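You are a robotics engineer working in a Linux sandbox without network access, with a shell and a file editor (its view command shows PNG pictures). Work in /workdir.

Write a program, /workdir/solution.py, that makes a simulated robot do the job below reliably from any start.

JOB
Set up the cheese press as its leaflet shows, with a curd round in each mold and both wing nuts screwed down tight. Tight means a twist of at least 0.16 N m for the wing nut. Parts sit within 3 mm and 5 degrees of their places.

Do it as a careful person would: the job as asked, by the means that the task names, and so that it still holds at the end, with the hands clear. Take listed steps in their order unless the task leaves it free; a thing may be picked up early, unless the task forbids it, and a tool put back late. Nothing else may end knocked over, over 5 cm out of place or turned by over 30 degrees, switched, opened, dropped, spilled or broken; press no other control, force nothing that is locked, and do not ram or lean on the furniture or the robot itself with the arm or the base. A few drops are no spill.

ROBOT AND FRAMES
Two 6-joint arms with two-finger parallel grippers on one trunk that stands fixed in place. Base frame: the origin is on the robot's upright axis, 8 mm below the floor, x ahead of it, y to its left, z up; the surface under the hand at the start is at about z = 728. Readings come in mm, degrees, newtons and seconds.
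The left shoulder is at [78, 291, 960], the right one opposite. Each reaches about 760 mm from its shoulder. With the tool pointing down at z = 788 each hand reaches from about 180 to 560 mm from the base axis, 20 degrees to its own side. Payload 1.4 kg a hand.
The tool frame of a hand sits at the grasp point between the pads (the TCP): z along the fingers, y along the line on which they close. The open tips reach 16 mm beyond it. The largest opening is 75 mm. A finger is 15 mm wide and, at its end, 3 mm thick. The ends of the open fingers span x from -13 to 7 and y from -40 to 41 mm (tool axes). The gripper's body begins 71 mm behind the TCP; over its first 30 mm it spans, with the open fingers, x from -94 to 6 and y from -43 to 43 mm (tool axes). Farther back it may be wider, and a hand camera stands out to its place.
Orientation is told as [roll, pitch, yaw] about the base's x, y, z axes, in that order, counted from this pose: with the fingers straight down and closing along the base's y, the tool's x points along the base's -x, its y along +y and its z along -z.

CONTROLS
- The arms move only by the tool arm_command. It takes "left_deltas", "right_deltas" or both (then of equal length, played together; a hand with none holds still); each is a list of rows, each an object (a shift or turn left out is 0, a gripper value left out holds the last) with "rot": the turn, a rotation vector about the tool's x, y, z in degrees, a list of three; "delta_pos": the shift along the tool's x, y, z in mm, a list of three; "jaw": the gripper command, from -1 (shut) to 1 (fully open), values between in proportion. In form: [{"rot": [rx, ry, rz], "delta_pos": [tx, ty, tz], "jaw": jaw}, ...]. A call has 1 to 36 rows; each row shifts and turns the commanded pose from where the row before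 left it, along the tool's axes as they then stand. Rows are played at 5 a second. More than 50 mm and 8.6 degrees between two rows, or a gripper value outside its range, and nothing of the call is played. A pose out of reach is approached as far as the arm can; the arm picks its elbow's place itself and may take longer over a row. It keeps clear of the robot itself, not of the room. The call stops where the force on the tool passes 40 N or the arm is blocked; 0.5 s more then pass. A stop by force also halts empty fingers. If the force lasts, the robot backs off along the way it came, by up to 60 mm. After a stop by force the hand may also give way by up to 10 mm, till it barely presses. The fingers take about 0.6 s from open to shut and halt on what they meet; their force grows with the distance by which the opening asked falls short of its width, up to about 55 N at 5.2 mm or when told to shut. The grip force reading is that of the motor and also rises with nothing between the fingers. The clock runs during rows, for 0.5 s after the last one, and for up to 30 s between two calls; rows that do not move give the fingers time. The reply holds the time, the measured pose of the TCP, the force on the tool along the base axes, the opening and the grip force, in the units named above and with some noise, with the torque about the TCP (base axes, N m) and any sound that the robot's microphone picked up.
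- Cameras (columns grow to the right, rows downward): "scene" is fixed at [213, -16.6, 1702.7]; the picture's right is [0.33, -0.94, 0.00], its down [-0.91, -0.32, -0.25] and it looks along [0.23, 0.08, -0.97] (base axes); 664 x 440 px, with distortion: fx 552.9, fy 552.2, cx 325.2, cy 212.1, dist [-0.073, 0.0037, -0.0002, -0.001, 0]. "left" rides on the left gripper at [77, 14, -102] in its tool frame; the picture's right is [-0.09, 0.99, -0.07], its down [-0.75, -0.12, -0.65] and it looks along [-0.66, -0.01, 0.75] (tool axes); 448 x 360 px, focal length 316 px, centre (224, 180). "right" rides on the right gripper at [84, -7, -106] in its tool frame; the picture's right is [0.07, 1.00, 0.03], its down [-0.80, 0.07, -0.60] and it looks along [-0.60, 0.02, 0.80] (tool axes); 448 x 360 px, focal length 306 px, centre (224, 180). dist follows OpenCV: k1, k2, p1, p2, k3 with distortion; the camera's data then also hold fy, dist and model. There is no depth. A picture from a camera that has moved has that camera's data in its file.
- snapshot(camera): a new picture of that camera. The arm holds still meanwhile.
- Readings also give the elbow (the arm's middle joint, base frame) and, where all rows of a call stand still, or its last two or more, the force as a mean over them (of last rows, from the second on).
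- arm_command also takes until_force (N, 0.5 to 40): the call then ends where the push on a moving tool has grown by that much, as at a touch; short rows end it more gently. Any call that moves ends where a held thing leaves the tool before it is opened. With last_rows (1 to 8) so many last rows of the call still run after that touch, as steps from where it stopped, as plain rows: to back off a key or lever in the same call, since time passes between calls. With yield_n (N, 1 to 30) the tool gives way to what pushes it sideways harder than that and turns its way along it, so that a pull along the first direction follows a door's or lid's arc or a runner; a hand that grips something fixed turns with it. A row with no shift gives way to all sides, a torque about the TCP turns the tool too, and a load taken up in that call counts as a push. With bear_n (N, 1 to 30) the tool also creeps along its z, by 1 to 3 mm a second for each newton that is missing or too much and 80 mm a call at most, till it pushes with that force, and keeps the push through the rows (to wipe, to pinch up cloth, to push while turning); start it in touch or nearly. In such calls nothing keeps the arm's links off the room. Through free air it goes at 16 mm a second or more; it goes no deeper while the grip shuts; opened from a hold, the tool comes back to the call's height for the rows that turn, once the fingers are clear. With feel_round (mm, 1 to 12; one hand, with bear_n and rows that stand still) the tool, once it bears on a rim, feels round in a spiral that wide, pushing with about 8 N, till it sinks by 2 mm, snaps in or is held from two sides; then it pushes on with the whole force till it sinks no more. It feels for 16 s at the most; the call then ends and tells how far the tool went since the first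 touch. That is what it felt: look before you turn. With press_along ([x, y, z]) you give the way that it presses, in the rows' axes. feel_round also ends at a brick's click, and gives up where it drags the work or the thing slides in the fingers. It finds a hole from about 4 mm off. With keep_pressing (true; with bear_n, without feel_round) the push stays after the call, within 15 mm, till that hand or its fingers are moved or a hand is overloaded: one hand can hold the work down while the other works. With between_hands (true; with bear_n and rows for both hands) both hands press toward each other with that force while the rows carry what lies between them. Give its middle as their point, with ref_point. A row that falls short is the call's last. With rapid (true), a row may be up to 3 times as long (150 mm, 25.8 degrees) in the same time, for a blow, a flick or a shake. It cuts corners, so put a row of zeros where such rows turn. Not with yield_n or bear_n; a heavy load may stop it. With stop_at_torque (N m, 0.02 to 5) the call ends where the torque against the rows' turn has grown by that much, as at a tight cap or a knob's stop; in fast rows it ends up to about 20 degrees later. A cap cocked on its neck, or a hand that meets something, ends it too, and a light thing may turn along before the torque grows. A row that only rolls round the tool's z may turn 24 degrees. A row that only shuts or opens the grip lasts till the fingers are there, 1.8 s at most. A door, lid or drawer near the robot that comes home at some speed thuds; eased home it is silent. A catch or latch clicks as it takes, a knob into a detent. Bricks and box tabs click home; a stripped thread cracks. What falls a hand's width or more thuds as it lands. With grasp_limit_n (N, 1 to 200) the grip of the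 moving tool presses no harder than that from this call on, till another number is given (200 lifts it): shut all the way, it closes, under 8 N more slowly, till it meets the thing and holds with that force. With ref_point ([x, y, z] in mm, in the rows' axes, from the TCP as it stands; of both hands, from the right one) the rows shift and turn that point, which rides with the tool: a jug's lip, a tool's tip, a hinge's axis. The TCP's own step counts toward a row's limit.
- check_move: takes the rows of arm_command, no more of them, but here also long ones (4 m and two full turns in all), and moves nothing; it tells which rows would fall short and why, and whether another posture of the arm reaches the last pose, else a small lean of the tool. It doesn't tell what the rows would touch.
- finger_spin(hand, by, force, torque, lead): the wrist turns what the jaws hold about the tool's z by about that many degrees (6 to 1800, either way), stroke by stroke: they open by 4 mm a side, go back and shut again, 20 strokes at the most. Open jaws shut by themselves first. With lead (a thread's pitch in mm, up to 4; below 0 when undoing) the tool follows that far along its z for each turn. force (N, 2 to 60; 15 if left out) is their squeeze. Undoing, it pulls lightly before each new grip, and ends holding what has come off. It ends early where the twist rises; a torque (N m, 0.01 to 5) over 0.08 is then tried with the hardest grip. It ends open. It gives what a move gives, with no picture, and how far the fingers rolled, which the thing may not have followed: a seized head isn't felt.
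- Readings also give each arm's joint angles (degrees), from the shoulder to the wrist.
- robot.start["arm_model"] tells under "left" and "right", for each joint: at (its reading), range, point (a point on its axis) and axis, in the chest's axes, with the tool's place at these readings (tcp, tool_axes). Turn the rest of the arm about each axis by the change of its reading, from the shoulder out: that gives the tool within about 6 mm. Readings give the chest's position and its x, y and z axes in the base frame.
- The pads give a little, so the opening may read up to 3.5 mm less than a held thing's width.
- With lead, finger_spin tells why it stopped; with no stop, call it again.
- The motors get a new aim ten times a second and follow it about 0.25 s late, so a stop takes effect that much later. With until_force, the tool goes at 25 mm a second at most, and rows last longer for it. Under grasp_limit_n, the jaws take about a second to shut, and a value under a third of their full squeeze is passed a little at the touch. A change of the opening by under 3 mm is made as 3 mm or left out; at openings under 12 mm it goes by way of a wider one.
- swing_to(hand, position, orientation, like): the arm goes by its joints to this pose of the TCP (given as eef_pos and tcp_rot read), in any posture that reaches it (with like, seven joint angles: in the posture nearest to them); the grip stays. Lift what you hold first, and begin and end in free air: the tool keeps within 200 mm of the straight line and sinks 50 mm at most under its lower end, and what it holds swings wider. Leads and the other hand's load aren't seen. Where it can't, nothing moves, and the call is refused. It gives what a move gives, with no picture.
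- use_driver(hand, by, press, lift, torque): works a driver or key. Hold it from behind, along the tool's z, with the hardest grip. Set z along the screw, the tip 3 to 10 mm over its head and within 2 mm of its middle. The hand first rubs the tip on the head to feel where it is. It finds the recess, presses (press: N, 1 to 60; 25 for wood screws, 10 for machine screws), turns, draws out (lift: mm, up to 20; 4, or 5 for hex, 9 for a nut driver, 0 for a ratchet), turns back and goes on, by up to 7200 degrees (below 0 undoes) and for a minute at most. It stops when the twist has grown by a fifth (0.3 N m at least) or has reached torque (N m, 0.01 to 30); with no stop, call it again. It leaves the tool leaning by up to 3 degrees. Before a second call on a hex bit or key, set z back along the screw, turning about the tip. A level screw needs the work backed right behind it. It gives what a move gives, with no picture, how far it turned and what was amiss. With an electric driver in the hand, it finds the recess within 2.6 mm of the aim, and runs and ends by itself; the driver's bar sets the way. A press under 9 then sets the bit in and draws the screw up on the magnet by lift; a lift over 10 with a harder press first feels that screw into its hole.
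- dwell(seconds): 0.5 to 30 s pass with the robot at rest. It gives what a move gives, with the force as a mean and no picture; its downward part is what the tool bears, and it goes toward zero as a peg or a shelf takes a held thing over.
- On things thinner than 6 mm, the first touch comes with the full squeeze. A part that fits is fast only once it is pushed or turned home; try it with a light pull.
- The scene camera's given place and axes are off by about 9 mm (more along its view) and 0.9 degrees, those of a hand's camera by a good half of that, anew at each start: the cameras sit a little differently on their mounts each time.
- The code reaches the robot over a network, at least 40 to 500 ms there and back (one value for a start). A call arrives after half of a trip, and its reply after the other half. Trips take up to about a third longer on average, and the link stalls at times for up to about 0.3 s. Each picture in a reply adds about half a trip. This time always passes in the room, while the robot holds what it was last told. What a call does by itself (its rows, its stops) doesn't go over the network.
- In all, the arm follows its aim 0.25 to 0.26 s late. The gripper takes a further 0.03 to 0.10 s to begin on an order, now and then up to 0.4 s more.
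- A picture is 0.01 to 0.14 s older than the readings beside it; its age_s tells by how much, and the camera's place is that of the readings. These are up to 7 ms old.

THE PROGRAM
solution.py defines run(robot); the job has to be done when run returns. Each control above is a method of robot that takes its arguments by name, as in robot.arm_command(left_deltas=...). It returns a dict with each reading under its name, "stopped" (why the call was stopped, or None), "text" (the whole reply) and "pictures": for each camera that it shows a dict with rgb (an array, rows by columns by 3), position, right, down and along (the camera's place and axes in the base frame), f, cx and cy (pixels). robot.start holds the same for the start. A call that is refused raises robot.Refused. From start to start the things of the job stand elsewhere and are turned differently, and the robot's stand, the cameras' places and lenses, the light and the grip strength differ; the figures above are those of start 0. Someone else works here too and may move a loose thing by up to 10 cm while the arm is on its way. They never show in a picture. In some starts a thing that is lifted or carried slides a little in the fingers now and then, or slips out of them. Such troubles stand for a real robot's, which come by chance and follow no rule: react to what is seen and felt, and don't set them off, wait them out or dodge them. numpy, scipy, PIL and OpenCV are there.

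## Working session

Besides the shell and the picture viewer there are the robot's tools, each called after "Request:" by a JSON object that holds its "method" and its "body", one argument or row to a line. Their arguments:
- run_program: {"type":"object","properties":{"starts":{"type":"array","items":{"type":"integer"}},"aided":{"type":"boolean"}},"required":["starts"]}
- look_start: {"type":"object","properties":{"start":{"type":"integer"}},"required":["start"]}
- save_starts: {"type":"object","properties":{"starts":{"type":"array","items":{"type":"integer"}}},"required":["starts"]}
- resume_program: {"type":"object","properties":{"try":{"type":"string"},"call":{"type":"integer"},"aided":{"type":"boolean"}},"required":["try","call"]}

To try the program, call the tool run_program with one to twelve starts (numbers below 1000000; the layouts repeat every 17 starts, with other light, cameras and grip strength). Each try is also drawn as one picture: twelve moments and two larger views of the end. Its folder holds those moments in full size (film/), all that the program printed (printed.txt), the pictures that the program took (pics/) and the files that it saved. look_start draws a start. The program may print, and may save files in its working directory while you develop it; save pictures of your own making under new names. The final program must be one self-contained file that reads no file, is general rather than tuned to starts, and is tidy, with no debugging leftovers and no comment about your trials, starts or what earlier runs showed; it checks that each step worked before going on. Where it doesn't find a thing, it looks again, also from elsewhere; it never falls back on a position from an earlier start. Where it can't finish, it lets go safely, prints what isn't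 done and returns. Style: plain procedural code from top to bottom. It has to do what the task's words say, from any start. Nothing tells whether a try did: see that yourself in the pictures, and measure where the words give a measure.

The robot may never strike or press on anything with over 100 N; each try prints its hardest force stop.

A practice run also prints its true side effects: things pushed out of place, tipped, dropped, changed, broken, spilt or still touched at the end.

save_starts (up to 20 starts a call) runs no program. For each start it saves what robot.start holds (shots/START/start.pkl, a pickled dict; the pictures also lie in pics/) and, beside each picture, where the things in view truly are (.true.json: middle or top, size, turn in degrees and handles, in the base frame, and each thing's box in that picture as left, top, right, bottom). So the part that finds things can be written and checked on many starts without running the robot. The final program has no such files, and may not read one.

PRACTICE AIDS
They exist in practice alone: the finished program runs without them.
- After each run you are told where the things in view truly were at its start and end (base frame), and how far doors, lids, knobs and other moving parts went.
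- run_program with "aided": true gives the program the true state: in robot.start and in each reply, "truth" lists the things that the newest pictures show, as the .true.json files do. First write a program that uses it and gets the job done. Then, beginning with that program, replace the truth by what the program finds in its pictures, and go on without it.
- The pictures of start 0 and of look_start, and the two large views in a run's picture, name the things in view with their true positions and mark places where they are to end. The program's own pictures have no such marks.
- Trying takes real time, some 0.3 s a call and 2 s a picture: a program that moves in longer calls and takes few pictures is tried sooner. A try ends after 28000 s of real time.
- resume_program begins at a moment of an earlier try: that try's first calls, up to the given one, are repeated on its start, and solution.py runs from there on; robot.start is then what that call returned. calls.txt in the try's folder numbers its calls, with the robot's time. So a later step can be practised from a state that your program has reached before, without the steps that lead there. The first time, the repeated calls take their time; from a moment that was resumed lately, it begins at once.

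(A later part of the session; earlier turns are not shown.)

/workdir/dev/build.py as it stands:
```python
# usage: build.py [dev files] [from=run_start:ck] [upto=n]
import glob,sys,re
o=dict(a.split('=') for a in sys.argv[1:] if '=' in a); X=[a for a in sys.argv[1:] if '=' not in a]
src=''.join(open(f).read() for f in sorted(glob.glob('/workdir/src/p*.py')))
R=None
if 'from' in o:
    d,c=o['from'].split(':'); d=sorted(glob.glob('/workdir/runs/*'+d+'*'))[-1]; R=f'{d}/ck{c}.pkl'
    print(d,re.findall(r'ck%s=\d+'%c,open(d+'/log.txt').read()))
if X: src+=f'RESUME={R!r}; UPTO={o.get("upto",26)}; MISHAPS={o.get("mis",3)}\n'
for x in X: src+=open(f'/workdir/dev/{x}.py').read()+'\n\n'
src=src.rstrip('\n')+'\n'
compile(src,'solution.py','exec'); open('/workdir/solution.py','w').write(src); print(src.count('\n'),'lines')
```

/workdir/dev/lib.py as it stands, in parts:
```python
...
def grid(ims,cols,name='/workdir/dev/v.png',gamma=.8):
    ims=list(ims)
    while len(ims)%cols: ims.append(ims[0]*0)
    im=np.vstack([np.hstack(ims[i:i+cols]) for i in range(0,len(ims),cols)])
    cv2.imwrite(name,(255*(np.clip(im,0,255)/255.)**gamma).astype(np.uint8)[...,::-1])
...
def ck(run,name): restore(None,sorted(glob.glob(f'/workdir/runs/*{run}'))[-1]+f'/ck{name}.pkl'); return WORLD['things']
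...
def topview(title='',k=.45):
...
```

```bash
cd /workdir; cat src/p5_find.py; for f in logf ck x5 rec dry lib t20 sh tr ed; do echo "#### $f"; cat dev/$f.py; done
```

```text
# ---------------------------------------------------------------- finding the board and the parts

CELL = 3.0
PLAN = np.dstack(np.meshgrid(np.arange(120, 820, CELL), np.arange(-480, 480, CELL), indexing='ij'))
TABLE_HEIGHT = 728
# Turns logarithms of red, green and blue into brightness, redness and yellowness.
TONE = np.array([[1 / 3, 1, 0], [1 / 3, -1, 1], [1 / 3, 0, -1]], np.float32)


def at_height(places, height):
    return np.concatenate([places[..., :2], (np.zeros(places.shape[:-1]) + height)[..., None]], -1)


def tones_at(views, points):
    """What colour each view shows at an array (rows, columns) of points; NaN where it shows none."""
    tones = []
    for view in views:
        pixels = project(view, points)[0]
        tones.append(np.where(sample(view['free'], pixels)[..., None] > 0.9,
                              sample(view['colour'], pixels) @ TONE - ARMS[view['hand']]['cast'], np.nan))
    return np.array(tones)


def share(flags, tones):
    """In what share of the views that show a place the flag is set."""
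    return flags.sum(0) / (np.isfinite(tones[..., 0]).sum(0) + 0.5)


def board_guess(views, height):
    tones = tones_at(views, at_height(PLAN, height))
    centre = (abs(PLAN - [450, 0]) < [130, 200]).all(-1)
    usual = np.zeros((len(views), 1, 1, 3))
    for hand in HANDS:
        own = np.array([view['hand'] == hand for view in views])
        seen = tones[own][:, centre].reshape(-1, 3)
        usual[own] = np.median(seen[seen[:, 1] < np.nanmedian(seen[:, 1])], 0)
    like = share(norm((tones - usual) * [0.3, 1, 1], axis=-1) < 0.15, tones) > 0.4
    labels, _ = ndimage.label(ndimage.binary_opening(like, iterations=2))
    cells = PLAN[labels == 1 + np.bincount(labels.ravel())[1:].argmax()]
    place, sides, angle = cv2.minAreaRect(cells.astype(np.float32))
    board = new_thing('board', frame([*place, height], turn(Z * (angle + 90 * (sides[1] > sides[0])))))
    board['size'] = np.array([(max(sides) + CELL) / 550, (min(sides) + CELL) / 338, 1])
    return board


def find_board(views):
    """Fits the work board and turns the frame of reference so that the board lies level."""
    loose = np.diag(np.square([20, 20, 20, 2, 2, 3, 0.05, 0.05, 0.01]))
    boards = [board_guess(views, TABLE_HEIGHT + rise) for rise in (-15, -5, 5, 15, 25)]
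    for board in boards:
        fit([board], [loose], views, (9, 7, 6, 5, 4, 3, 3, 2, 2), 0.5)
    board = WORLD['board'] = max(boards, key=lambda thing: thing['score'])
    place = board['pose'][:3, 3]
    WORLD['level'] = frame(place, turn(np.degrees(cross(board['pose'][:3, 2], Z)))) @ frame(-place)
    board['pose'] = WORLD['level'] @ board['pose']
    for view in views:
        locate_camera(view)
    top = at_height(PLAN, place[2])
    for hand in HANDS:
        tones = tones_at([view for view in views if view['hand'] == hand], top)
        ARMS[hand]['cast'] = np.nanmedian(tones[:, off_board(PLAN) < 0], (0, 1))


BOARD_THICKNESS = 12.0
COUNTS = {'base': 1, 'pan': 1, 'bar': 1, 'curd': 2, 'mold': 2, 'follower': 2, 'spring': 2, 'washer': 2, 'nut': 2}
# Each kind's tone against the board's, and how far it may differ from that.
TONES = {'base': ([-.2, .62, .7], [.6, .1, .28]), 'pan': ([.5, .25, .11], [.25, .06, .07]),
         'bar': ([-.2, .58, .57], [.6, .1, .2]), 'curd': ([0, .4, .77], [.7, .09, .2]),
         'mold': ([-.1, .25, .16], [.45, .06, .07]), 'follower': ([-.6, .62, .62], [.7, .1, .18]),
         'spring': ([-.8, -.25, -.45], [.6, .17, .15]), 'washer': ([-.95, .27, .06], [.35, .08, .07]),
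         'nut': ([-.3, .26, .08], [.8, .08, .1])}
# The ways in which a kind can rest: its rotation, and after what turn about the upright it looks the same.
STANDING, LYING = (np.eye(3), 1), (turn(X * 90), 180)
RESTS = {'base': [(np.eye(3), 180)], 'pan': [(np.eye(3), 180)], 'bar': [(np.eye(3), 180), LYING],
         'curd': [STANDING, LYING], 'mold': [STANDING, LYING], 'spring': [STANDING, LYING],
         'follower': [STANDING, (turn(X * 112), 360)], 'washer': [STANDING],
         'nut': [(np.eye(3), 180), *[(turn(X * 90) @ turn(Z * roll), 360) for roll in (18, -18)]]}


def off_board(places):
    """How far places lie outside the board's outline; below zero on the board."""
    board = WORLD['board']
    local = (places[..., :2] - board['pose'][:2, 3]) @ board['pose'][:2, :2]
    return (abs(local) - board['size'][:2] * [275, 169]).max(-1)


def ground(places):
    return WORLD['board']['pose'][2, 3] - BOARD_THICKNESS * (off_board(places) > 0)


def likeness(kind, tones):
    usual, spread = TONES[kind]
    return np.nan_to_num(1 / (1 + (norm((tones - usual) / spread, axis=-1) / 2.3) ** 6))


def best_views(views, place, count):
    """The nearest views that show a place and its surroundings."""
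    around = place + 20 * np.array([[X, -X, Y, -Y, 0 * X]])
    worth = np.array([sample(view['free'], project(view, around)[0]).mean() ** 2 / norm(view['pose'][:3, 3] - place)
                      for view in views])
    return [views[k] for k in np.argsort(-worth)[:count] if worth[k] > 0]


def edge_maps(view):
    """For eight directions: how clearly an edge of that direction runs near each pixel."""
    if 'bins' not in view:
        field = view['edges'] * view['free'][..., None]
        maps = []
        for angle in np.arange(8) * np.pi / 4:
            here = np.maximum(field @ np.float32([np.cos(angle), np.sin(angle)]), 0) ** 2
            clear = here / (here + 2) * here / (dot(field, field) + 1e-9)
            maps.append(cv2.GaussianBlur(cv2.dilate(clear, np.ones((3, 3))), (0, 0), 1.0))
        view['bins'] = np.array(maps) - 0.7 * cv2.GaussianBlur(np.mean(maps, 0), (0, 0), 8)
        view['bins'] = np.where(view['free'] > 0, view['bins'], 0.15).astype(np.float16)
    return view['bins']


def match_shifts(thing, shifts, views):
    """How well the thing's edges meet those of the pictures at each of many shifts."""
    number, local, ways = visible_edges(thing, views, ())
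    pose, total, count = sized(thing), np.zeros(len(shifts)), 10
    for k, view in enumerate(views):
        own = np.flatnonzero(number == k)
        own = own[::len(own) // 40 + 1]
        rotation, maps = view['pose'][:3, :3], edge_maps(view)
        points = (carry(pose, local[own]) - view['pose'][:3, 3]) @ rotation
        normal = cross(points, ways[own] @ pose[:3, :3].T @ rotation)
        direction = np.round(np.arctan2(normal[:, 1], normal[:, 0]) * 8 / np.pi).astype(int) % 8
        x, y, z = (points.T[:, :, None] + (shifts @ rotation).T[:, None]).astype(np.float32)
        column = (x / z * view['f'] + view['centre'][0] + 0.5).astype(int).clip(0, maps.shape[2] - 1)
        row = (y / z * view['f'] + view['centre'][1] + 0.5).astype(int).clip(0, maps.shape[1] - 1)
        total += maps[direction[:, None], row, column].sum(0, np.float32)
        count += len(own)
    return total / count


def resting(kind, rotation, place):
    """A thing so turned, with its middle over a place and its lowest point at that place's height."""
    thing = new_thing(kind, frame(rotation=rotation))
    lowest = carry(sized(thing), SHAPES[kind]['skin'])[:, 2].min()
    thing['pose'][:3, 3] = place - [*middle(thing)[:2], lowest]
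    return thing


def guesses(kind, cells, views):
    """For each way of resting, the best of some neighbouring cells to put such a thing on."""
    centre = cells.mean(0)
    outward = unit(np.array([*(off_board(centre + np.eye(2)) - off_board(centre)), 0]))
    on_edge = abs(off_board(cells)) < 0.6 * SHAPES[kind]['reach']
    found = []
    for (rotation, period), lean in itertools.product(RESTS[kind], (0, 14, 27)):
        places = at_height(cells, ground(cells))
        if lean:
            places = at_height(cells[on_edge], WORLD['board']['pose'][2, 3] - BOARD_THICKNESS)
        if not len(places) or (lean and period > 1):
            continue
        for spin in np.arange(0, period, min(360 / SHAPES[kind]['reach'], 18)):
            thing = resting(kind, turn(cross(Z, outward) * lean) @ turn(Z * spin) @ rotation, places.mean(0))
            scores = match_shifts(thing, places - places.mean(0), views)
            thing['pose'][:3, 3] += places[scores.argmax()] - places.mean(0)
            thing['score'] = scores.max()
            found.append(thing)
    return sorted(found, key=lambda thing: -thing['score'])[:3]


def coloured_right(thing, views):
    """In what share of the pictures the thing's inside has the colour of its kind."""
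    skin = SHAPES[thing['kind']]['skin']
    inside = SHAPES[thing['kind']]['middle'] * 0.3 + skin * 0.7
    tones = tones_at(views, carry(sized(thing), inside)[None]).reshape(-1, 3)
    return share(likeness(thing['kind'], tones), tones)


def overlap(thing, others):
    skin = carry(sized(thing), SHAPES[thing['kind']]['skin'])
    return any(norm(middle(other) - middle(thing)) < 12 or (distance(other, skin) < 0).mean() > 0.12 for other in others)


def bare_ground(views):
    """The cells of the plan in which some pictures show the plain board or table."""
    points = at_height(PLAN, ground(PLAN))
    tones = tones_at(views, points)
    beside = off_board(PLAN)
    table = np.nanmedian(tones[:, (beside > 8) & (beside < 30)], (0, 1))
    plain = norm((tones - (beside > 0)[..., None] * table) * [0.22, 1, 1], axis=-1) < 0.14
    for k, view in enumerate(views):
        busy = cv2.dilate(norm(view['edges'], axis=2), np.ones((5, 5)))
        plain[k] &= sample(busy, project(view, points)[0]) < 1.5
    return share(plain, tones)


def detect(kind, views, area, others):
    """The things of a kind that the views show in an area of the plan, the likeliest first."""
    height = {'nut': 7, 'follower': 12}.get(kind, min(SHAPES[kind]['middle'][2], 22))
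    points = at_height(PLAN, ground(PLAN) + height)
    tones = tones_at(views, points)
    blur = {'base': 22, 'pan': 16, 'bar': 7, 'curd': 7, 'mold': 8, 'follower': 6}.get(kind, 2)
    likely = area & (ndimage.gaussian_filter(share(likeness(kind, tones), tones), blur / CELL)
                     > (0.35 if blur == 2 else 0.55))
    for other in others:
        likely[likely] = distance(other, points[likely]) > 3
    cells, rough = PLAN[likely], []
    tiles = np.unique(cells // 60, axis=0, return_inverse=True)[1].ravel()
    for tile in np.unique(tiles):
        near = best_views(views, points[likely][tiles == tile].mean(0), 6)
        rough += guesses(kind, cells[tiles == tile], near) if near else []
    rough = sorted(rough, key=lambda thing: -thing['score'])[:20]
    for thing in rough:
        near = best_views(views, middle(thing), 10)
        thing['rough'] = thing['score']
        fit([thing], [freedom(6, 3, 8, 10, WORLD['doubt'])], near, (5, 4, 3, 3, 2, 2), others=others)
        thing['colour'] = coloured_right(thing, near)
        thing['worth'] = (thing['score'] + thing['rough']) / 2 * min(1, 0.4 + thing['colour'])
        thing['views'] = near[:6]
    found = []
    for thing in sorted(rough, key=lambda thing: -thing['worth']):
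        if not overlap(thing, [*others, *found]):
            found.append(thing)
    return found


#### logf
SHOWN=[]
def log(*a,show=None):
    R=WORLD.get('robot'); i=R.__dict__.get('i',len(R.log)) if R else 0
    line=' '.join(['[%d %.0fs]'%(i,R.clock if R else 0)]+[('['+' '.join(('%.1f' if abs(x).max()>1 and x.dtype.kind=='f' else '%.2f' if x.dtype.kind=='f' else '%d')%y for y in x.ravel())+']') if isinstance(x,np.ndarray) else '%.2f'%x if isinstance(x,float) else str(x) for x in a])
    if R and 'i' not in R.__dict__: open('log.txt','a').write(line+'\n')
    elif not WORLD.get('quiet'): print(line,flush=True)
    if show and R: SHOWN.append((i,a[0],[dict({k:v[k] for k in('f','centre','hand','tool','width','other')},pose=v.get('fitted',v['pose']),jpg=cv2.imencode('.jpg',v['rgb'],[1,97])[1]) for v in show[0]],[{k:x for k,x in t.items() if k not in('views','rides')} for t in show[1]]))
#### ck
import pickle as _pk
def _allviews():
    return {id(v):v for t in WORLD['things'] for v in t.get('views',[])}.values()
def checkpoint(name):
    R=WORLD['robot']
    if 'i' in R.__dict__: return
    keep=[(v,{k:v.pop(k) for k in ('looks','colour','edges','bins') if k in v}) for v in _allviews()]
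    WORLD['calls']=WORLD.get('calls0',0)+len(R.log)
    _pk.dump((ARMS,{k:x for k,x in WORLD.items() if k!='robot'}),open(f'ck{name}.pkl','wb'))
    for v,d in keep: v.update(d)
    log(f'ck{name}={WORLD["calls"]}')
def restore(robot,path):
    A,W=_pk.load(open(path,'rb')); ARMS.update(A); WORLD.update(W,robot=robot,calls0=W.get('calls',142 if 'next' in W and W['next']==1 else 52))
    for v in _allviews(): 'angles' in v and prepare_view(v)
    for a in ARMS.values(): a.setdefault('ahead',[]); a.setdefault('load',0)
    WORLD.setdefault('base',None); WORLD.setdefault('chance',np.random.default_rng(0))
def startup(robot):
    begin(robot); V=survey(); calibrate(V)
    for v in V: prepare_view(v)
    find_board(V); take_stock(V); note(robot.last if 'left_eef_pos' in robot.last else robot.start)
    log('stock %.3f'%WORLD['scale'],' '.join(t['kind'][:3]+str(int(100*t['worth'])) for t in WORLD['things']))
def tr(kind,near=None):
    names={'nut':'wing nut','base':'press base','washer':'thick washer','bar':'pressure bar'}
    T=[t for t in WORLD['robot'].truth if t['name']==names[kind]]
    if near is not None: T=sorted(T,key=lambda t:norm(t['centre']-near))[:1]
    return [(*map(int,t['centre']),int(t['yaw']),t['tilt'],{k:x for k,x in t.items() if k not in('name','centre','yaw','tilt','size','foot_top_z')}) for t in T]
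#### x5
_NAMES={'press base':'base','drip pan':'pan','pressure bar':'bar','curd round':'curd','cheese mold':'mold','wooden follower':'follower','blue spring':'spring','thick washer':'washer','wing nut':'nut'}
def run(robot):
    if RESUME: restore(robot,RESUME)
    else:
        begin(robot); first_look(); WORLD['step']=0
        log('stock %.3f'%WORLD['scale'],' '.join(t['kind'][:3]+str(int(100*t['worth'])) for t in WORLD['things'])); checkpoint(0)
    mishaps=0
    while undone() and mishaps<MISHAPS and WORLD['step']<UPTO:
        log('STEP',WORLD['step']+1,undone()[0] if WORLD['base'] else 'base')
        if not succeeds(next_step):
            mishaps+=1; print('at step',WORLD['step']+1,undone()[0])
            if mishaps<MISHAPS: succeeds(recover)
        WORLD['step']+=1; checkpoint(WORLD['step'])
    if WORLD['step']<UPTO: clear_hands()
    print('undone',len(undone()),undone()[:1])
#### rec
import pickle as _pk, time as _time, traceback as _tb
np.set_printoptions(precision=2,suppress=True,linewidth=200)
class Rec:
    def __init__(s,r):
        s.r=r; s.start=r.start; s.Refused=r.Refused; s.log=[]; s.clock=0; s.truth=r.start.get('truth'); s.wait=0
    def __getattr__(s,name):
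        def call(**k):
            t=_time.time()
            try: out=getattr(s.r,name)(**k)
            except s.r.Refused as e:
                s.log.append((name,k,str(e))); print('REFUSED',name,e); raise
            s.wait+=_time.time()-t
            o=dict(out); o['pictures']={c:{a:b for a,b in p.items() if a!='rgb'} for c,p in out.get('pictures',{}).items()}
            s.log.append((name,k,o)); s.clock=out.get('clock',s.clock); s.last=out; s.truth=out.get('truth') or s.truth
            extra=[l for l in out['text'].split('\n') if not l.startswith(('left_','right_','chest','clock','truth'))]
            extra=' | '.join(extra)
            if name not in('snapshot','check_move') and (out['stopped'] or any(w in extra for w in ('reach','leant','sound','heard','felt','feel','roll'))): print('   [%d %.0fs]'%(len(s.log),s.clock),name,extra[:400])
            return out
        return call
_run=run
def run(robot):
    R=Rec(robot); t=_time.time()
    try: _run(R)
    except Exception: _tb.print_exc(file=__import__('sys').stdout)
    finally:
        _pk.dump((robot.start,R.log),open('rec.pkl','wb')); _pk.dump(SHOWN,open('shown.pkl','wb')); print('real %.0f s, robot %.0f s'%(_time.time()-t,R.wait))
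#### dry
# dry run of the planning with a perfect arm: dry.py dN | run:ck
from lib import *
import warnings,traceback; warnings.simplefilter('ignore')
import lib
G=lib.__dict__; ROWS=[0]; EXPECT={}
class Rb:
    class Refused(Exception): pass
def _send(hand,commands,**o):
    a=ARMS[hand]; ROWS[0]+=len(commands)+4; assert np.isfinite(commands).all(),'nan'
    for r in rows_through(hand,commands): assert norm(r['delta_pos'])<50 and norm(r['rot'])<8.6,r
    a['command']=a['angles']=commands[-1]; a['friction']=np.zeros(6); a['sag']=np.zeros(6); a['load']=0
    a['width']=a['opening'] or EXPECT.get(hand,40*WORLD['scale'])
    a['posture']=true_angles(hand,a['angles'],a['way']); a['tool']=tool_at(hand,a['posture'])
    if a['held']: a['held']['pose']=a['tool']@a['hold']
    n=[t for t in WORLD['things'] if 'twists' in t and not t.get('tight')]
    a['torque']=Z*(.1+(max(0,NUT_SEAT-n[0]['height'])*3.5 if n else 0))
def _look(hand):
    a=ARMS[hand]; p=a['tool']@mount(hand); return dict(pose=p,fitted=p,hand=hand)
def _fit(things,fr,views,*a,**k):
    for t in things:
        t.update(score=.9,scores=np.ones(len(views)),shown=np.ones(len(views),int))
        if t['kind']=='nut' and WORLD['base'] and abs(in_press(t['pose'][:3,3])[2]-ROD_TOP+7)<1 and 'height' not in t: t['pose']=shifted(t['pose'],3*Z)
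    for v in views: v['fitted']=v['pose']
_close=close_on
def _close_on(h,t,w): EXPECT[h]=w; r=_close(h,t,w); ARMS[h]['load']=0; return r
_sd=screw_down
def _screw(n,x): EXPECT.clear(); _sd(n,x)
def _log(*a,show=None):
    if a[0]=='take' and (VERB or a[1]=='nut' or a[-1] or float(a[6])<-14): print('  ',*a[1:],flush=True)
    if a[0] in('spots',) or VERB and a[0] in('goal','direct'): print('  ',*a)
_tv=travel
def _travel(h,g,rest=2): WORLD['lastgoal']=g; _tv(h,g,rest)
G.update(travel=_travel,send=_send,look=_look,fit=_fit,close_on=_close_on,screw_down=_screw,log=_log,coloured_right=lambda *a:1)
VERB='v' in sys.argv
for n in [a for a in sys.argv[1:] if a!='v']:
    WORLD.clear(); WORLD['level']=np.eye(4)
    if ':' in n: ck(*n.split(':'))
    else: restore(None,f'/workdir/dev/cache/p{n}.pkl')
    WORLD['robot']=Rb; print(n); t0=time.time(); ROWS[0]=0
    for h in HANDS: ARMS[h]['opening']=75; _send(h,ARMS[h]['angles'][None]) if 0 else ARMS[h].update(command=ARMS[h]['angles'])
    try:
        for _ in range(20):
            if undone(): next_step()
            if _==0: cv2.imwrite(f'/tmp/top{n}.png',topview(n)[...,::-1])
        clear_hands()
    except RuntimeError as e: print('   FAIL',undone()[0],e,[f.name for f in traceback.extract_tb(e.__traceback__)][2:])
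    if undone(): pickle.dump((ARMS,{k:x for k,x in WORLD.items() if k!='robot'}),open(f'cache/pf{n}.pkl','wb'))
    print('   cpu %.0f s, motion %.0f s, undone %d'%(time.time()-t0,ROWS[0]/5,len(undone())),flush=True)
#### lib
import glob,os,pickle,time,sys
os.environ.setdefault('OPENBLAS_NUM_THREADS','1')
for _f in sorted(glob.glob('/workdir/src/p*.py')): exec(compile(open(_f).read(),_f,'exec'))
np.set_printoptions(precision=2,suppress=True,linewidth=200)
WORLD['level']=np.eye(4)
def oldlog(run,n):
    L=[e for e in pickle.load(open(f'/workdir/runs/{run}_start{n}/log.pkl','rb')) if e['h']!='scene']
    s=pickle.load(open(f'/workdir/shots/{n}/start.pkl','rb'))
    for h in HANDS: ARMS[h]=dict(calibration=CALIBRATION.copy(),mount=inv(forward(h,read_angles(s,h)))@camera_pose(s['pictures'][h]))
    V=[]
    for e in L:
        q=read_angles(e['r'],e['h']); v=make_view(e['h'],e['pic'],q,np.tanh((e['q']-q)/.2),e['r'][e['h']+'_grip_width']); v['tag']=e.get('tag','cal'); v['e']=e; V.append(v)
    return V
def grid(ims,cols,name='/workdir/dev/v.png',gamma=.8):
    ims=list(ims)
    while len(ims)%cols: ims.append(ims[0]*0)
    im=np.vstack([np.hstack(ims[i:i+cols]) for i in range(0,len(ims),cols)])
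    cv2.imwrite(name,(255*(np.clip(im,0,255)/255.)**gamma).astype(np.uint8)[...,::-1])
NAMES={'press base':'base','drip pan':'pan','pressure bar':'bar','curd round':'curd','cheese mold':'mold','wooden follower':'follower','blue spring':'spring','thick washer':'washer','wing nut':'nut'}
def overlay(v,things,size=300,pad=1.15,others=(),c=None,r=None,dots=True):
    c=middle(things[0]) if c is None else c; px,d=project(v,c); r=(r or SHAPES[things[0]['kind']]['reach']*pad)*v['f']/d; k=size/2/r
    M=np.array([[k,0,size/2-k*px[0]],[0,k,size/2-k*px[1]]]); im=cv2.warpAffine(v['rgb'],M,(size,size),flags=cv2.INTER_CUBIC)
    for t in things if dots else []:
        n,l,w=visible_edges(t,[v],[*things,*others])
        for p in project(v,carry(sized(t),l))[0]*k+M[:,2]: cv2.circle(im,(int(p[0]*16),int(p[1]*16)),12,(255,0,0),-1,cv2.LINE_AA,4)
    return im
def seen(t,V,n):
    c=middle(t); sk=carry(sized(t),SHAPES[t['kind']]['skin'])
    return sorted(V,key=lambda v:-sample(v['free'],project(v,sk[None])[0]).mean()**3/norm(v['pose'][:3,3]-c))[:n]
class End(BaseException): pass
class Replay:
    class Refused(Exception): pass
    def __init__(s,d,stop=None):
        d=sorted(glob.glob(f'/workdir/runs/*{d}'))[-1]; s.dir=d
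        s.start,s.log=pickle.load(open(d+'/rec.pkl','rb')); s.i=0; s.stop=stop or len(s.log); s.clock=0; s.truth=s.start.get('truth')
        s.pics=[f for f in sorted(glob.glob(d+'/pics/*.png'),key=lambda f:int(os.path.basename(f).split('_')[0])) if not os.path.basename(f).startswith('000')]; s.k=0
    def __getattr__(s,name):
        def call(**k):
            if s.i>=s.stop: raise End()
            n,a,o=s.log[s.i]
            if n!=name or a.get('camera')!=k.get('camera'): print('DIVERGED at',s.i,n,name); raise End()
            s.i+=1
            if isinstance(o,str): raise s.Refused(o)
            o=dict(o); o['pictures']={c:dict(p) for c,p in o['pictures'].items()}
            for c,p in o['pictures'].items(): p['rgb']=cv2.imread(s.pics[s.k])[...,::-1].copy(); s.k+=1
            s.clock=o.get('clock',s.clock); s.last=o; s.truth=o.get('truth') or s.truth
            return o
        return call
def alltruth(R,upto=52):
    out=[]
    for n,a,o in R.log[:upto][::-1]:
        for t in (o.get('truth') or []) if n=='snapshot' else []:
            if 'centre' in t and not any(u['name']==t['name'] and norm(np.subtract(u['centre'],t['centre']))<20 for u in out): out.append(t)
    return out
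def save_state(name,V):
    pickle.dump(([{k:x for k,x in v.items() if k not in('looks','colour','edges','bins')} for v in V],ARMS,{k:x for k,x in WORLD.items() if k!='robot'}),open(f'/workdir/dev/cache/{name}.pkl','wb'))
def load_state(name):
    ARMS.clear()
    V,A,W=pickle.load(open(f'/workdir/dev/cache/{name}.pkl','rb')); ARMS.update(A); WORLD.update(W)
    for a in ARMS.values(): a.setdefault('ahead',[]); a.setdefault('load',0)
    for v in V: v.setdefault('other',(frame([0,0,3000]),75)); prepare_view(v)
    return V
exec(open('/workdir/dev/logf.py').read())
exec(open('/workdir/dev/ck.py').read())
def ck(run,name): restore(None,sorted(glob.glob(f'/workdir/runs/*{run}'))[-1]+f'/ck{name}.pkl'); return WORLD['things']
def shown(run):
    S=pickle.load(open(sorted(glob.glob(f'/workdir/runs/*{run}'))[-1]+'/shown.pkl','rb')); return S
def revive(v):
    v['rgb']=cv2.imdecode(v['jpg'],1); v['free']=gripper_free(v); v['edges']=edge_field(v['rgb'],v['free']); v['colour']=np.log(cv2.GaussianBlur(v['rgb'].astype(np.float32),(0,0),1.0)+10); return v
def topview(title='',k=.45):
    im=np.zeros(PLAN.shape[:2]+(3,),np.uint8)+90; im[off_board(PLAN)<0]=(60,110,130); im[WORLD['clutter']>0]=(60,40,40); im[PLAN[...,0]<170]//=2
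    im=cv2.resize(im[::-1,::-1],None,fx=CELL*k,fy=CELL*k,interpolation=cv2.INTER_NEAREST); H,W=im.shape[:2]
    C=dict(base=(170,110,50),pan=(240,240,240),bar=(220,150,120),curd=(240,220,60),mold=(200,200,200),follower=(130,70,20),spring=(30,30,255),washer=(0,0,0),nut=(255,0,255))
    for t in WORLD['things']:
        p=(carry(sized(t),SHAPES[t['kind']]['skin'])[:,:2]-PLAN[0,0])*k
        cv2.fillConvexPoly(im,cv2.convexHull(np.c_[W-p[:,1],H-p[:,0]].astype(np.int32)),C[t['kind']])
    cv2.putText(im,str(title),(4,16),0,.5,(255,255,0),1); return im
#### t20
from lib import *
import warnings; warnings.simplefilter('ignore')
restore(None,f'/workdir/dev/cache/pf{sys.argv[1]}.pkl'); T=WORLD['things']
th=min(T,key=lambda t:norm(middle(t)[:2]-[float(sys.argv[2]),float(sys.argv[3])]))
print(th['kind'],middle(th),'axis',th['pose'][:3,2],'x',th['pose'][:3,0],'off',off_board(middle(th)),'board z',WORLD['board']['pose'][2,3],th.get('awkward'))
C=WORLD['clutter']
for h in HANDS:
  for things,c in ((T,1),([th],1),([th],0)):
    WORLD['clutter']=C*c
    holds,widths,_=grips(th); tools=(th['pose']@symmetries(th))@holds[:,None]; R=[]
    for i in range(len(holds)):
        P=posture_for(h,tools[i]); ok=(room(h,P)>0)&(tools[i,:,2,2]<-.1)
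        if ok.any():
            g=clearance(h,P[ok],min(widths[i]+14,75),things,False); k=g.argmax(); t=tools[i][ok][k]
            Q=posture_for(h,np.array([shifted(t,b*way_out(t)) for b in (15,45)]))
            R.append((round(g[k],1),i,t[:3,2],t[:3,0],clearance(h,np.nan_to_num(Q),min(widths[i]+14,75),things,False),room(h,Q),P[ok][k].round()))
    print(h,len(things),c,len(R)); [print('  ',*r) for r in sorted(R,key=lambda r:-r[0])[:2]]
print(rate_picking(th)[1].max(1),best_of(rate_picking(th)[1]))
#### sh
# usage: sh.py run_start i j k ... [r=radius s=size c=cols both=1]: overlays of logged pictures
from lib import *
S=pickle.load(open(sorted(glob.glob(f'/workdir/runs/*{sys.argv[1]}'))[-1]+'/shown.pkl','rb')); I=[]
o=dict(a.split('=') for a in sys.argv[2:] if '=' in a)
for i,a,vs,ts in S:
    if str(i) in sys.argv[2:]:
        for v in vs:
            v['rgb']=cv2.imdecode(v['jpg'],1); v['free']=gripper_free(v)
            for dots in ([0,1] if 'both' in o else [int(o.get('d',1))]):
                im=overlay(v,ts,int(o.get('s',400)),r=float(o.get('r',0)) or max(30,SHAPES[ts[0]['kind']]['reach']*1.1),dots=dots); cv2.putText(im,f'{i} {a} {v["hand"]}',(4,14),0,.5,(255,255,0),1); I.append(im)
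grid(I,min(len(I),int(o.get('c',4))))
#### tr
# usage: tr.py run [names] : when things truly moved
from lib import *
R=Replay(sys.argv[1]); last={}
for i,(n,k,o) in enumerate(R.log):
    if n!='snapshot': continue
    for t in o.get('truth') or []:
        kind=NAMES.get(t['name'])
        if kind in sys.argv[2:] and all(norm(np.subtract(t['centre'],c))>1.5 or tl!=t['tilt'] for c,tl in last.setdefault(kind,[])[-(1 if COUNTS[kind]==1 else 99):]):
            last[kind].append((t['centre'],t['tilt'])); print(i+1,kind,*map(int,t['centre']),'yaw',t['yaw'],'tilt',t['tilt'],end=' | ')
print()
#### ed
import glob
def rep(a,b,n=1):
    hits=[f for f in sorted(glob.glob('/workdir/src/p*.py')) if a in open(f).read()]
    assert len(hits)==1 or (hits and n==0),('hits',hits,a[:80])
    for f in hits:
        s=open(f).read(); assert n==0 or s.count(a)==n,('count',s.count(a),a[:80])
        open(f,'w').write(s.replace(a,b))
def func(name,new):
    import re
    for f in sorted(glob.glob('/workdir/src/p*.py')):
        s=open(f).read(); m=re.search(r'^def %s\(.*?\n\n\n'%name,s,re.S|re.M)
        if m:
            open(f,'w').write(s[:m.start()]+(new.strip('\n')+'\n\n\n' if new else '')+s[m.end():]); return
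    raise Exception('no '+name)
```

```bash
cd /workdir/dev && python build.py logf ck x5 rec mis=3
```

```text
2147 lines
```

Request:
{"method": "run_program", "body": {
  "starts": [102,104,107,110],
  "aided": true
}}

```text
start 102: the program ran to its end; ended at 483 s after 252 calls; force stops 0; side effects: none; picture: runs/024_start102/film.png
truly, at the start (base frame, mm): press base middle [468.0, -3.0, 829.0], turned -97.0 degrees; drip pan middle [350.0, 17.0, 752.0], turned 83.0 degrees; pressure bar middle [234.0, -2.0, 750.0], turned -97.0 degrees; curd round middle [386.0, 215.0, 760.0], turned 84.0 degrees; cheese mold middle [575.0, 203.0, 764.0], turned -162.0 degrees; wooden follower middle [567.0, 111.0, 756.0], turned -108.0 degrees; blue spring middle [455.0, 128.0, 754.0], turned 167.0 degrees; thick washer middle [311.0, 205.0, 746.0], turned -27.0 degrees; curd round middle [452.0, -211.0, 760.0], turned -65.0 degrees; cheese mold middle [562.0, -147.0, 766.0], turned -108.0 degrees; wooden follower middle [346.0, -187.0, 762.0], turned -1.0 degrees; blue spring middle [264.0, -142.0, 754.0], turned -14.0 degrees; thick washer middle [285.0, -180.0, 746.0], turned -134.0 degrees; wing nut middle [245.0, 138.0, 750.0], turned -119.0 degrees; wing nut middle [289.0, -242.0, 752.0], turned 33.0 degrees; blue work board middle [376.0, 9.0, 735.0], turned -90.0 degrees
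truly, at the end (base frame, mm): press base middle [329.0, 1.0, 829.0], turned -90.0 degrees; drip pan middle [469.0, 227.0, 777.0], turned 121.0 degrees; pressure bar middle [234.0, -2.0, 750.0], turned -97.0 degrees; curd round middle [386.0, 215.0, 760.0], turned 84.0 degrees; cheese mold middle [575.0, 203.0, 764.0], turned -162.0 degrees; wooden follower middle [567.0, 111.0, 756.0], turned -108.0 degrees; blue spring middle [455.0, 128.0, 754.0], turned 167.0 degrees; thick washer middle [312.0, 205.0, 746.0], turned -27.0 degrees; curd round middle [452.0, -211.0, 760.0], turned -65.0 degrees; cheese mold middle [563.0, -147.0, 766.0], turned -108.0 degrees; wooden follower middle [346.0, -187.0, 762.0], turned -1.0 degrees; blue spring middle [264.0, -142.0, 754.0], turned -14.0 degrees; thick washer middle [285.0, -180.0, 746.0], turned -134.0 degrees; wing nut middle [247.0, 141.0, 749.0], turned -119.0 degrees; wing nut middle [289.0, -242.0, 752.0], turned 33.0 degrees; napkin middle [280.0, -374.0, 748.0], its own corners [[359.0, -297.0, 773.0], [201.0, -307.0, 742.0], [210.0, -439.0, 733.0], [365.0, -410.0, 739.0]], 24% lying open
Mishap: a pan is not where it was.
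at step 2 ('pan', 0)
Mishap: no pan is to be seen.
at step 3 ('pan', 0)
Mishap: no pan is to be seen.
at step 4 ('pan', 0)
undone 14 [('pan', 0)]
real 597 s, robot 419 s

start 104: the program ran to its end; ended at 1051 s after 607 calls; force stops 0; side effects: none; picture: runs/024_start104/film.png
truly, at the start (base frame, mm): press base middle [624.0, 31.0, 818.0], turned -101.0 degrees; drip pan middle [474.0, 53.0, 743.0], turned 63.0 degrees; pressure bar middle [335.0, 87.0, 741.0], turned 90.0 degrees; curd round middle [476.0, 211.0, 751.0], turned 88.0 degrees; cheese mold middle [715.0, 268.0, 755.0], turned -83.0 degrees; wooden follower middle [562.0, 274.0, 753.0], turned 20.0 degrees; blue spring middle [649.0, 155.0, 745.0], turned 147.0 degrees; thick washer middle [464.0, 284.0, 737.0], turned 26.0 degrees; curd round middle [517.0, -168.0, 751.0], turned -72.0 degrees; cheese mold middle [640.0, -132.0, 761.0], turned -76.0 degrees; wooden follower middle [465.0, -137.0, 753.0], turned 100.0 degrees; blue spring middle [413.0, -80.0, 745.0], turned -16.0 degrees; thick washer middle [346.0, -76.0, 737.0], turned -166.0 degrees; wing nut middle [435.0, 155.0, 741.0], turned -22.0 degrees; wing nut middle [345.0, -159.0, 741.0], turned 132.0 degrees; pepper shaker middle [281.0, -450.0, 750.0], turned -151.0 degrees
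truly, at the end (base frame, mm): press base middle [376.0, -4.0, 818.0], turned -91.0 degrees; drip pan middle [375.0, -4.0, 770.0], turned 89.0 degrees; pressure bar middle [377.0, -5.0, 851.0], turned -91.0 degrees; cheese mold middle [377.0, 28.0, 792.0], turned -46.0 degrees; wooden follower middle [376.0, 29.0, 823.0], turned -101.0 degrees; blue spring middle [649.0, 155.0, 745.0], turned 147.0 degrees; thick washer middle [464.0, 284.0, 737.0], turned 26.0 degrees; cheese mold middle [375.0, -37.0, 792.0], turned -158.0 degrees; wooden follower middle [376.0, -38.0, 823.0], turned 126.0 degrees; blue spring middle [426.0, 232.0, 745.0], turned -8.0 degrees; thick washer middle [411.0, -173.0, 737.0], turned 165.0 degrees; wing nut middle [438.0, 154.0, 740.0], turned -22.0 degrees; wing nut middle [346.0, -160.0, 740.0], turned 132.0 degrees; pepper shaker middle [281.0, -450.0, 750.0], turned -151.0 degrees; napkin middle [384.0, -328.0, 741.0], its own corners [[478.0, -253.0, 755.0], [306.0, -257.0, 726.0], [303.0, -367.0, 726.0], [467.0, -364.0, 727.0]], 25% lying open; bread basket middle [385.0, -329.0, 739.0], turned -94.0 degrees
   [244 424s] arm_command right joints allow a turn about the tool's z of: [120.0, -120.0] | stopped in row 6 (right hand): the held thing left the tool; the commanded pose is now the measured one
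Mishap: the curd slipped out of the fingers.
at step 4 ('curd', -33.8)
Mishap: the bar did not stay at its place.
at step 10 ('bar', 0)
Mishap: no follower is to be seen.
at step 11 ('follower', 33.8)
undone 9 [('follower', 33.8)]
real 1242 s, robot 1082 s

start 107: the program ran to its end; ended at 1589 s after 998 calls; force stops 2, the hardest at 50 N; side effects: none; picture: runs/024_start107/film.png
truly, at the start (base frame, mm): press base middle [629.0, 26.0, 824.0], turned -171.0 degrees; drip pan middle [435.0, -60.0, 751.0], turned -92.0 degrees; pressure bar middle [383.0, -29.0, 749.0], turned 88.0 degrees; curd round middle [497.0, 137.0, 758.0], turned -93.0 degrees; cheese mold middle [613.0, -85.0, 769.0], turned -87.0 degrees; wooden follower middle [484.0, 220.0, 760.0], turned -36.0 degrees; blue spring middle [354.0, 210.0, 753.0], turned -28.0 degrees; thick washer middle [420.0, 165.0, 745.0], turned -162.0 degrees; curd round middle [561.0, -248.0, 758.0], turned 158.0 degrees; cheese mold middle [640.0, -241.0, 769.0], turned -2.0 degrees; wooden follower middle [536.0, -121.0, 760.0], turned -75.0 degrees; blue spring middle [379.0, -152.0, 753.0], turned 149.0 degrees; thick washer middle [394.0, -204.0, 745.0], turned -40.0 degrees; wing nut middle [301.0, 183.0, 736.0], turned -26.0 degrees; wing nut middle [423.0, -240.0, 750.0], turned 118.0 degrees; folded red t-shirt middle [414.0, 380.0, 759.0], turned -87.0 degrees
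truly, at the end (base frame, mm): press base middle [379.0, -9.0, 825.0], turned -98.0 degrees; drip pan middle [379.0, -9.0, 777.0], turned 82.0 degrees; pressure bar middle [379.0, -8.0, 859.0], turned -99.0 degrees; cheese mold middle [385.0, 24.0, 799.0], turned -61.0 degrees; wooden follower middle [384.0, 23.0, 830.0], turned -83.0 degrees; blue spring middle [391.0, 72.0, 880.0], turned 46.0 degrees; thick washer middle [391.0, 73.0, 896.0], turned 130.0 degrees; cheese mold middle [375.0, -42.0, 799.0], turned -85.0 degrees; wooden follower middle [375.0, -43.0, 830.0], turned 95.0 degrees; blue spring middle [366.0, -93.0, 880.0], turned -31.0 degrees; thick washer middle [367.0, -91.0, 896.0], turned 118.0 degrees; wing nut middle [435.0, 177.0, 750.0], turned 164.0 degrees; wing nut middle [391.0, 74.0, 911.0], turned 150.0 degrees; folded red t-shirt middle [414.0, 380.0, 759.0], turned -87.0 degrees; folded yellow t-shirt middle [412.0, 383.0, 738.0], turned -90.0 degrees; napkin middle [414.0, -404.0, 748.0], its own corners [[488.0, -343.0, 734.0], [335.0, -331.0, 733.0], [370.0, -476.0, 733.0], [498.0, -484.0, 745.0]], 25% lying open
Mishap: the hands could not pass the nut.
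at step 16 ('nut', -84.4)
Mishap: no free way for the left arm.
   [807 1220s] arm_command left joints allow a turn about the tool's z of: [150.0, -90.0] | heard: thud
Mishap: the hands could not pass the nut.
at step 17 ('nut', -84.4)
   [891 1387s] arm_command left joints allow a turn about the tool's z of: [30.0, -100.0] | stops so far: 1, the hardest at 42 N | stopped in row 5 (left hand): the force on the tool passed its limit at 42 N (the readings are from after the stop); the commanded pose is now the measured one
   [892 1389s] arm_command left joints allow a turn about the tool's z of: [20.0, -80.0] | stops so far: 2, the hardest at 50 N | stopped in row 5 (left hand): the force on the tool passed its limit at 50 N (the readings are from after the stop); the commanded pose is now the measured one
Mishap: a nut is not where it was.
Mishap: the left arm does not reach.
at step 18 ('nut', -84.4)
undone 1 [('nut', -84.4)]
real 2130 s, robot 1942 s

start 110: the program ran to its end; ended at 2025 s after 1180 calls; force stops 0; side effects: none; picture: runs/024_start110/film.png
truly, at the start (base frame, mm): press base middle [536.0, -27.0, 820.0], turned -107.0 degrees; drip pan middle [396.0, -33.0, 743.0], turned -98.0 degrees; pressure bar middle [297.0, -18.0, 741.0], turned 90.0 degrees; curd round middle [485.0, -245.0, 751.0], turned 45.0 degrees; cheese mold middle [559.0, 173.0, 762.0], turned -12.0 degrees; wooden follower middle [384.0, 110.0, 753.0], turned 99.0 degrees; blue spring middle [424.0, 259.0, 745.0], turned 107.0 degrees; thick washer middle [235.0, 257.0, 726.0], turned 74.0 degrees; curd round middle [363.0, -261.0, 751.0], turned 90.0 degrees; cheese mold middle [599.0, -220.0, 756.0], turned -147.0 degrees; wooden follower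 middle [378.0, 203.0, 753.0], turned -111.0 degrees; blue spring middle [307.0, -174.0, 745.0], turned 148.0 degrees; thick washer middle [297.0, -206.0, 737.0], turned -135.0 degrees; wing nut middle [304.0, 111.0, 741.0], turned -97.0 degrees; wing nut middle [306.0, -262.0, 743.0], turned -124.0 degrees; blue work board middle [414.0, -10.0, 727.0], turned -92.0 degrees
truly, at the end (base frame, mm): press base middle [387.0, -14.0, 820.0], turned -94.0 degrees; drip pan middle [386.0, -14.0, 771.0], turned -94.0 degrees; pressure bar middle [387.0, -14.0, 855.0], turned 86.0 degrees; cheese mold middle [388.0, 20.0, 793.0], turned -137.0 degrees; wooden follower middle [389.0, 19.0, 826.0], turned 77.0 degrees; thick washer middle [392.0, 72.0, 894.0], turned 117.0 degrees; cheese mold middle [384.0, -49.0, 793.0], turned 151.0 degrees; wooden follower middle [384.0, -49.0, 826.0], turned -74.0 degrees; blue spring middle [381.0, -100.0, 877.0], turned 168.0 degrees; thick washer middle [380.0, -100.0, 894.0], turned 133.0 degrees; wing nut middle [381.0, -101.0, 909.0], turned -163.0 degrees; wing nut middle [393.0, 72.0, 909.0], turned -73.0 degrees; folded red t-shirt middle [362.0, 394.0, 752.0], turned -91.0 degrees; napkin middle [309.0, -391.0, 740.0], its own corners [[379.0, -314.0, 744.0], [229.0, -307.0, 726.0], [259.0, -445.0, 726.0], [397.0, -456.0, 741.0]], 25% lying open; bread basket middle [311.0, -389.0, 738.0], turned -92.0 degrees; folded yellow t-shirt middle [361.0, 398.0, 731.0], turned -93.0 degrees
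   [735 1130s] arm_command left joints allow a turn about the tool's z of: [100.0, -140.0] | heard: thud | stopped in row 4 (left hand): the held thing left the tool; the commanded pose is now the measured one
Mishap: the nut slipped out of the fingers.
at step 15 ('nut', 84.4)
undone 0 []
real 2831 s, robot 2664 s
```

```bash
cd /workdir; cat runs/024_start102/log.txt | cut -c1-220; cat runs/024_start110/printed.txt | tail -5; ls runs/024_start110
```

```text
[54 110s] stock 1.017 bas62 pan58 bar75 cur72 cur70 mol53 mol52 fol70 fol51 spr61 spr53 was69 was68 nut52 nut48
[54 110s] ck0=54
[54 110s] STEP 1 base
[54 110s] spot [318.0 -3.0 741.1] ['pan']
[54 110s] take pan [338.0 13.4 752.1] tilt 1 left 66 -8.8 [0.01 -0.00 -1.00] 
[56 116s] still pan [0.83 -0.51 0.04] [0.69 0.65 0.65 0.52 0.58 0.58 0.62] 284
[58 117s] still pan [-0.24 -0.61 -0.17] [0.65 0.66 0.53 0.57 0.58 0.62 0.67] 285
[61 121s] at [-1.3 3.0 -1.1]
[62 123s] closed pan 2.00 3.05
[65 126s] grip pan [-0.66 0.36 -0.70] [-1.1 0.1 -0.0] [0.70] [245]
[65 126s] spots pan -2 [456.0 216.0]
[67 131s] grip pan [0.37 0.14 -0.84] [-1.6 0.3 -0.3] [0.65] [245]
[78 146s] moved pan [8.4 9.1 18.3] [4.2 -3.5 -6.5] [0.35 0.00] [316 0]
[78 146s] direct -4.1
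[78 146s] take base [455.8 -7.1 828.3] tilt 0 left 364 -4.1 [0.17 -0.02 -0.98] 
[80 151s] still base [-0.75 -0.46 0.36] [0.60 0.76 0.80 0.79 0.73 0.72 0.69] 136
[82 152s] still base [0.51 -0.90 0.64] [0.75 0.80 0.78 0.72 0.71 0.70 0.70] 134
[83 154s] at [-0.71 -0.73 -0.52]
[84 155s] closed base 6.80 6.71
[87 158s] grip base [0.3 2.4 1.2] [-0.90 -0.06 0.25] [0.70] [104]
[87 158s] goal left -1.9 [318.0 -3.0 741.1]
[91 169s] grip base [0.46 0.38 -0.41] [-0.07 -0.21 -0.14] [0.77 0.55] [104 188]
[101 181s] moved base [0.1 0.4 1.1] [-0.27 0.09 -0.23] [0.74 0.62] [136 227]
[101 181s] ck1=101
[101 181s] STEP 2 ('pan', 0)
[101 181s] direct -13.3
[101 181s] take pan [463.7 224.3 770.1] tilt 6 left 79 -13.3 [0.13 -0.09 -0.99] 
[104 189s] still pan [-1.8 -0.1 2.8] [0.35 0.00 0.35] 320
[106 191s] still pan [-0.6 -0.8 1.9] [0.35 0.00 0.36 0.28] 293
[113 206s] MISHAP a pan is not where it was
[170 289s] review [-0.7 0.5 -1.3] 0.73
[180 312s] SET pan 0 [2.5 -2.5 -2.8] 4.67 [0.12 0.13 0.14 0.15] [352 341 347 336] 0.00
[180 312s] ck2=180
[180 312s] STEP 3 ('pan', 0)
[180 312s] MISHAP no pan is to be seen
[236 424s] review [0.75 0.40 -0.57] 0.73
[246 447s] SET pan 0 [1.4 -1.6 -2.0] 4.89 [0.10 0.14 0.14 0.13] [360 345 353 346] 0.00
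[246 447s] ck3=246
[246 447s] STEP 4 ('pan', 0)
[246 447s] MISHAP no pan is to be seen
[246 447s] ck4=246
   [735 1130s] arm_command left joints allow a turn about the tool's z of: [100.0, -140.0] | heard: thud | stopped in row 4 (left hand): the held thing left the tool; the commanded pose is now the measured one
Mishap: the nut slipped out of the fingers.
at step 15 ('nut', 84.4)
undone 0 []
real 2831 s, robot 2664 s
calls.txt
ck0.pkl
ck1.pkl
ck10.pkl
ck11.pkl
ck12.pkl
ck13.pkl
ck14.pkl
ck15.pkl
ck16.pkl
ck17.pkl
ck18.pkl
ck19.pkl
ck2.pkl
ck3.pkl
ck4.pkl
ck5.pkl
ck6.pkl
ck7.pkl
ck8.pkl
ck9.pkl
film
film.png
log.txt
pics
printed.txt
rec.pkl
shown.pkl
solution.py
```

View /workdir/runs/024_start102/film.png

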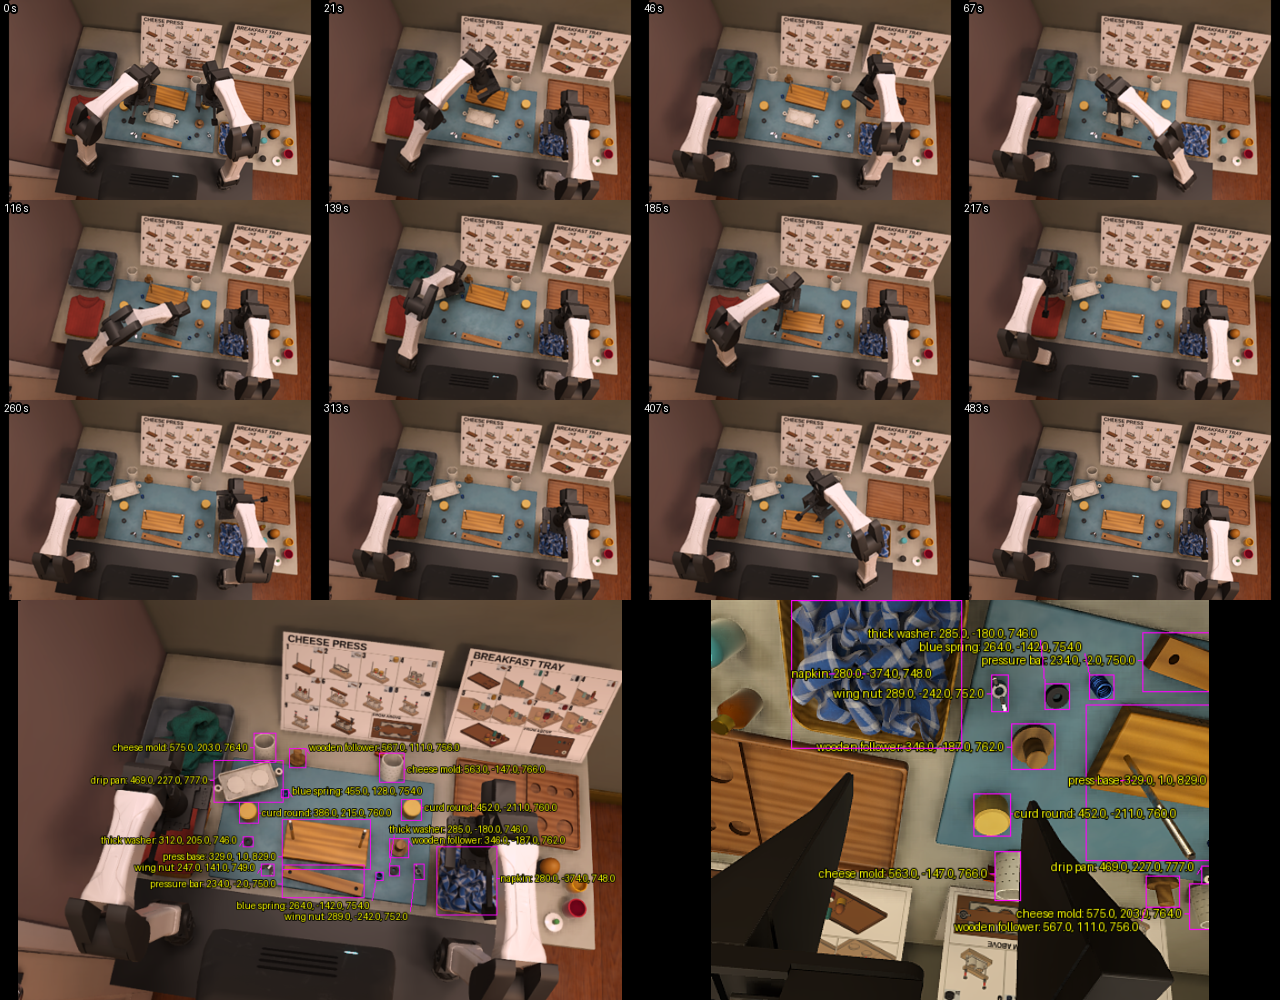

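```bash
cd /workdir/dev; cat > t21.py <<'E'
from lib import *
import warnings; warnings.simplefilter('ignore')
I=[]
for n in (102,104,107,110):
    ck(f'024_start{n}',0); I.append(topview(n,.6))
grid(I,2,gamma=1)
E
python t21.py; python - <<'E'
import cv2,glob
fs=sorted(glob.glob('/workdir/runs/024_start102/film/*'));print(fs)
E
```

```text
['/workdir/runs/024_start102/film/00_0s.png', '/workdir/runs/024_start102/film/01_21s.png', '/workdir/runs/024_start102/film/02_46s.png', '/workdir/runs/024_start102/film/03_67s.png', '/workdir/runs/024_start102/film/04_116s.png', '/workdir/runs/024_start102/film/05_139s.png', '/workdir/runs/024_start102/film/06_185s.png', '/workdir/runs/024_start102/film/07_217s.png', '/workdir/runs/024_start102/film/08_260s.png', '/workdir/runs/024_start102/film/09_313s.png', '/workdir/runs/024_start102/film/10_407s.png', '/workdir/runs/024_start102/film/11_483s.png']
```

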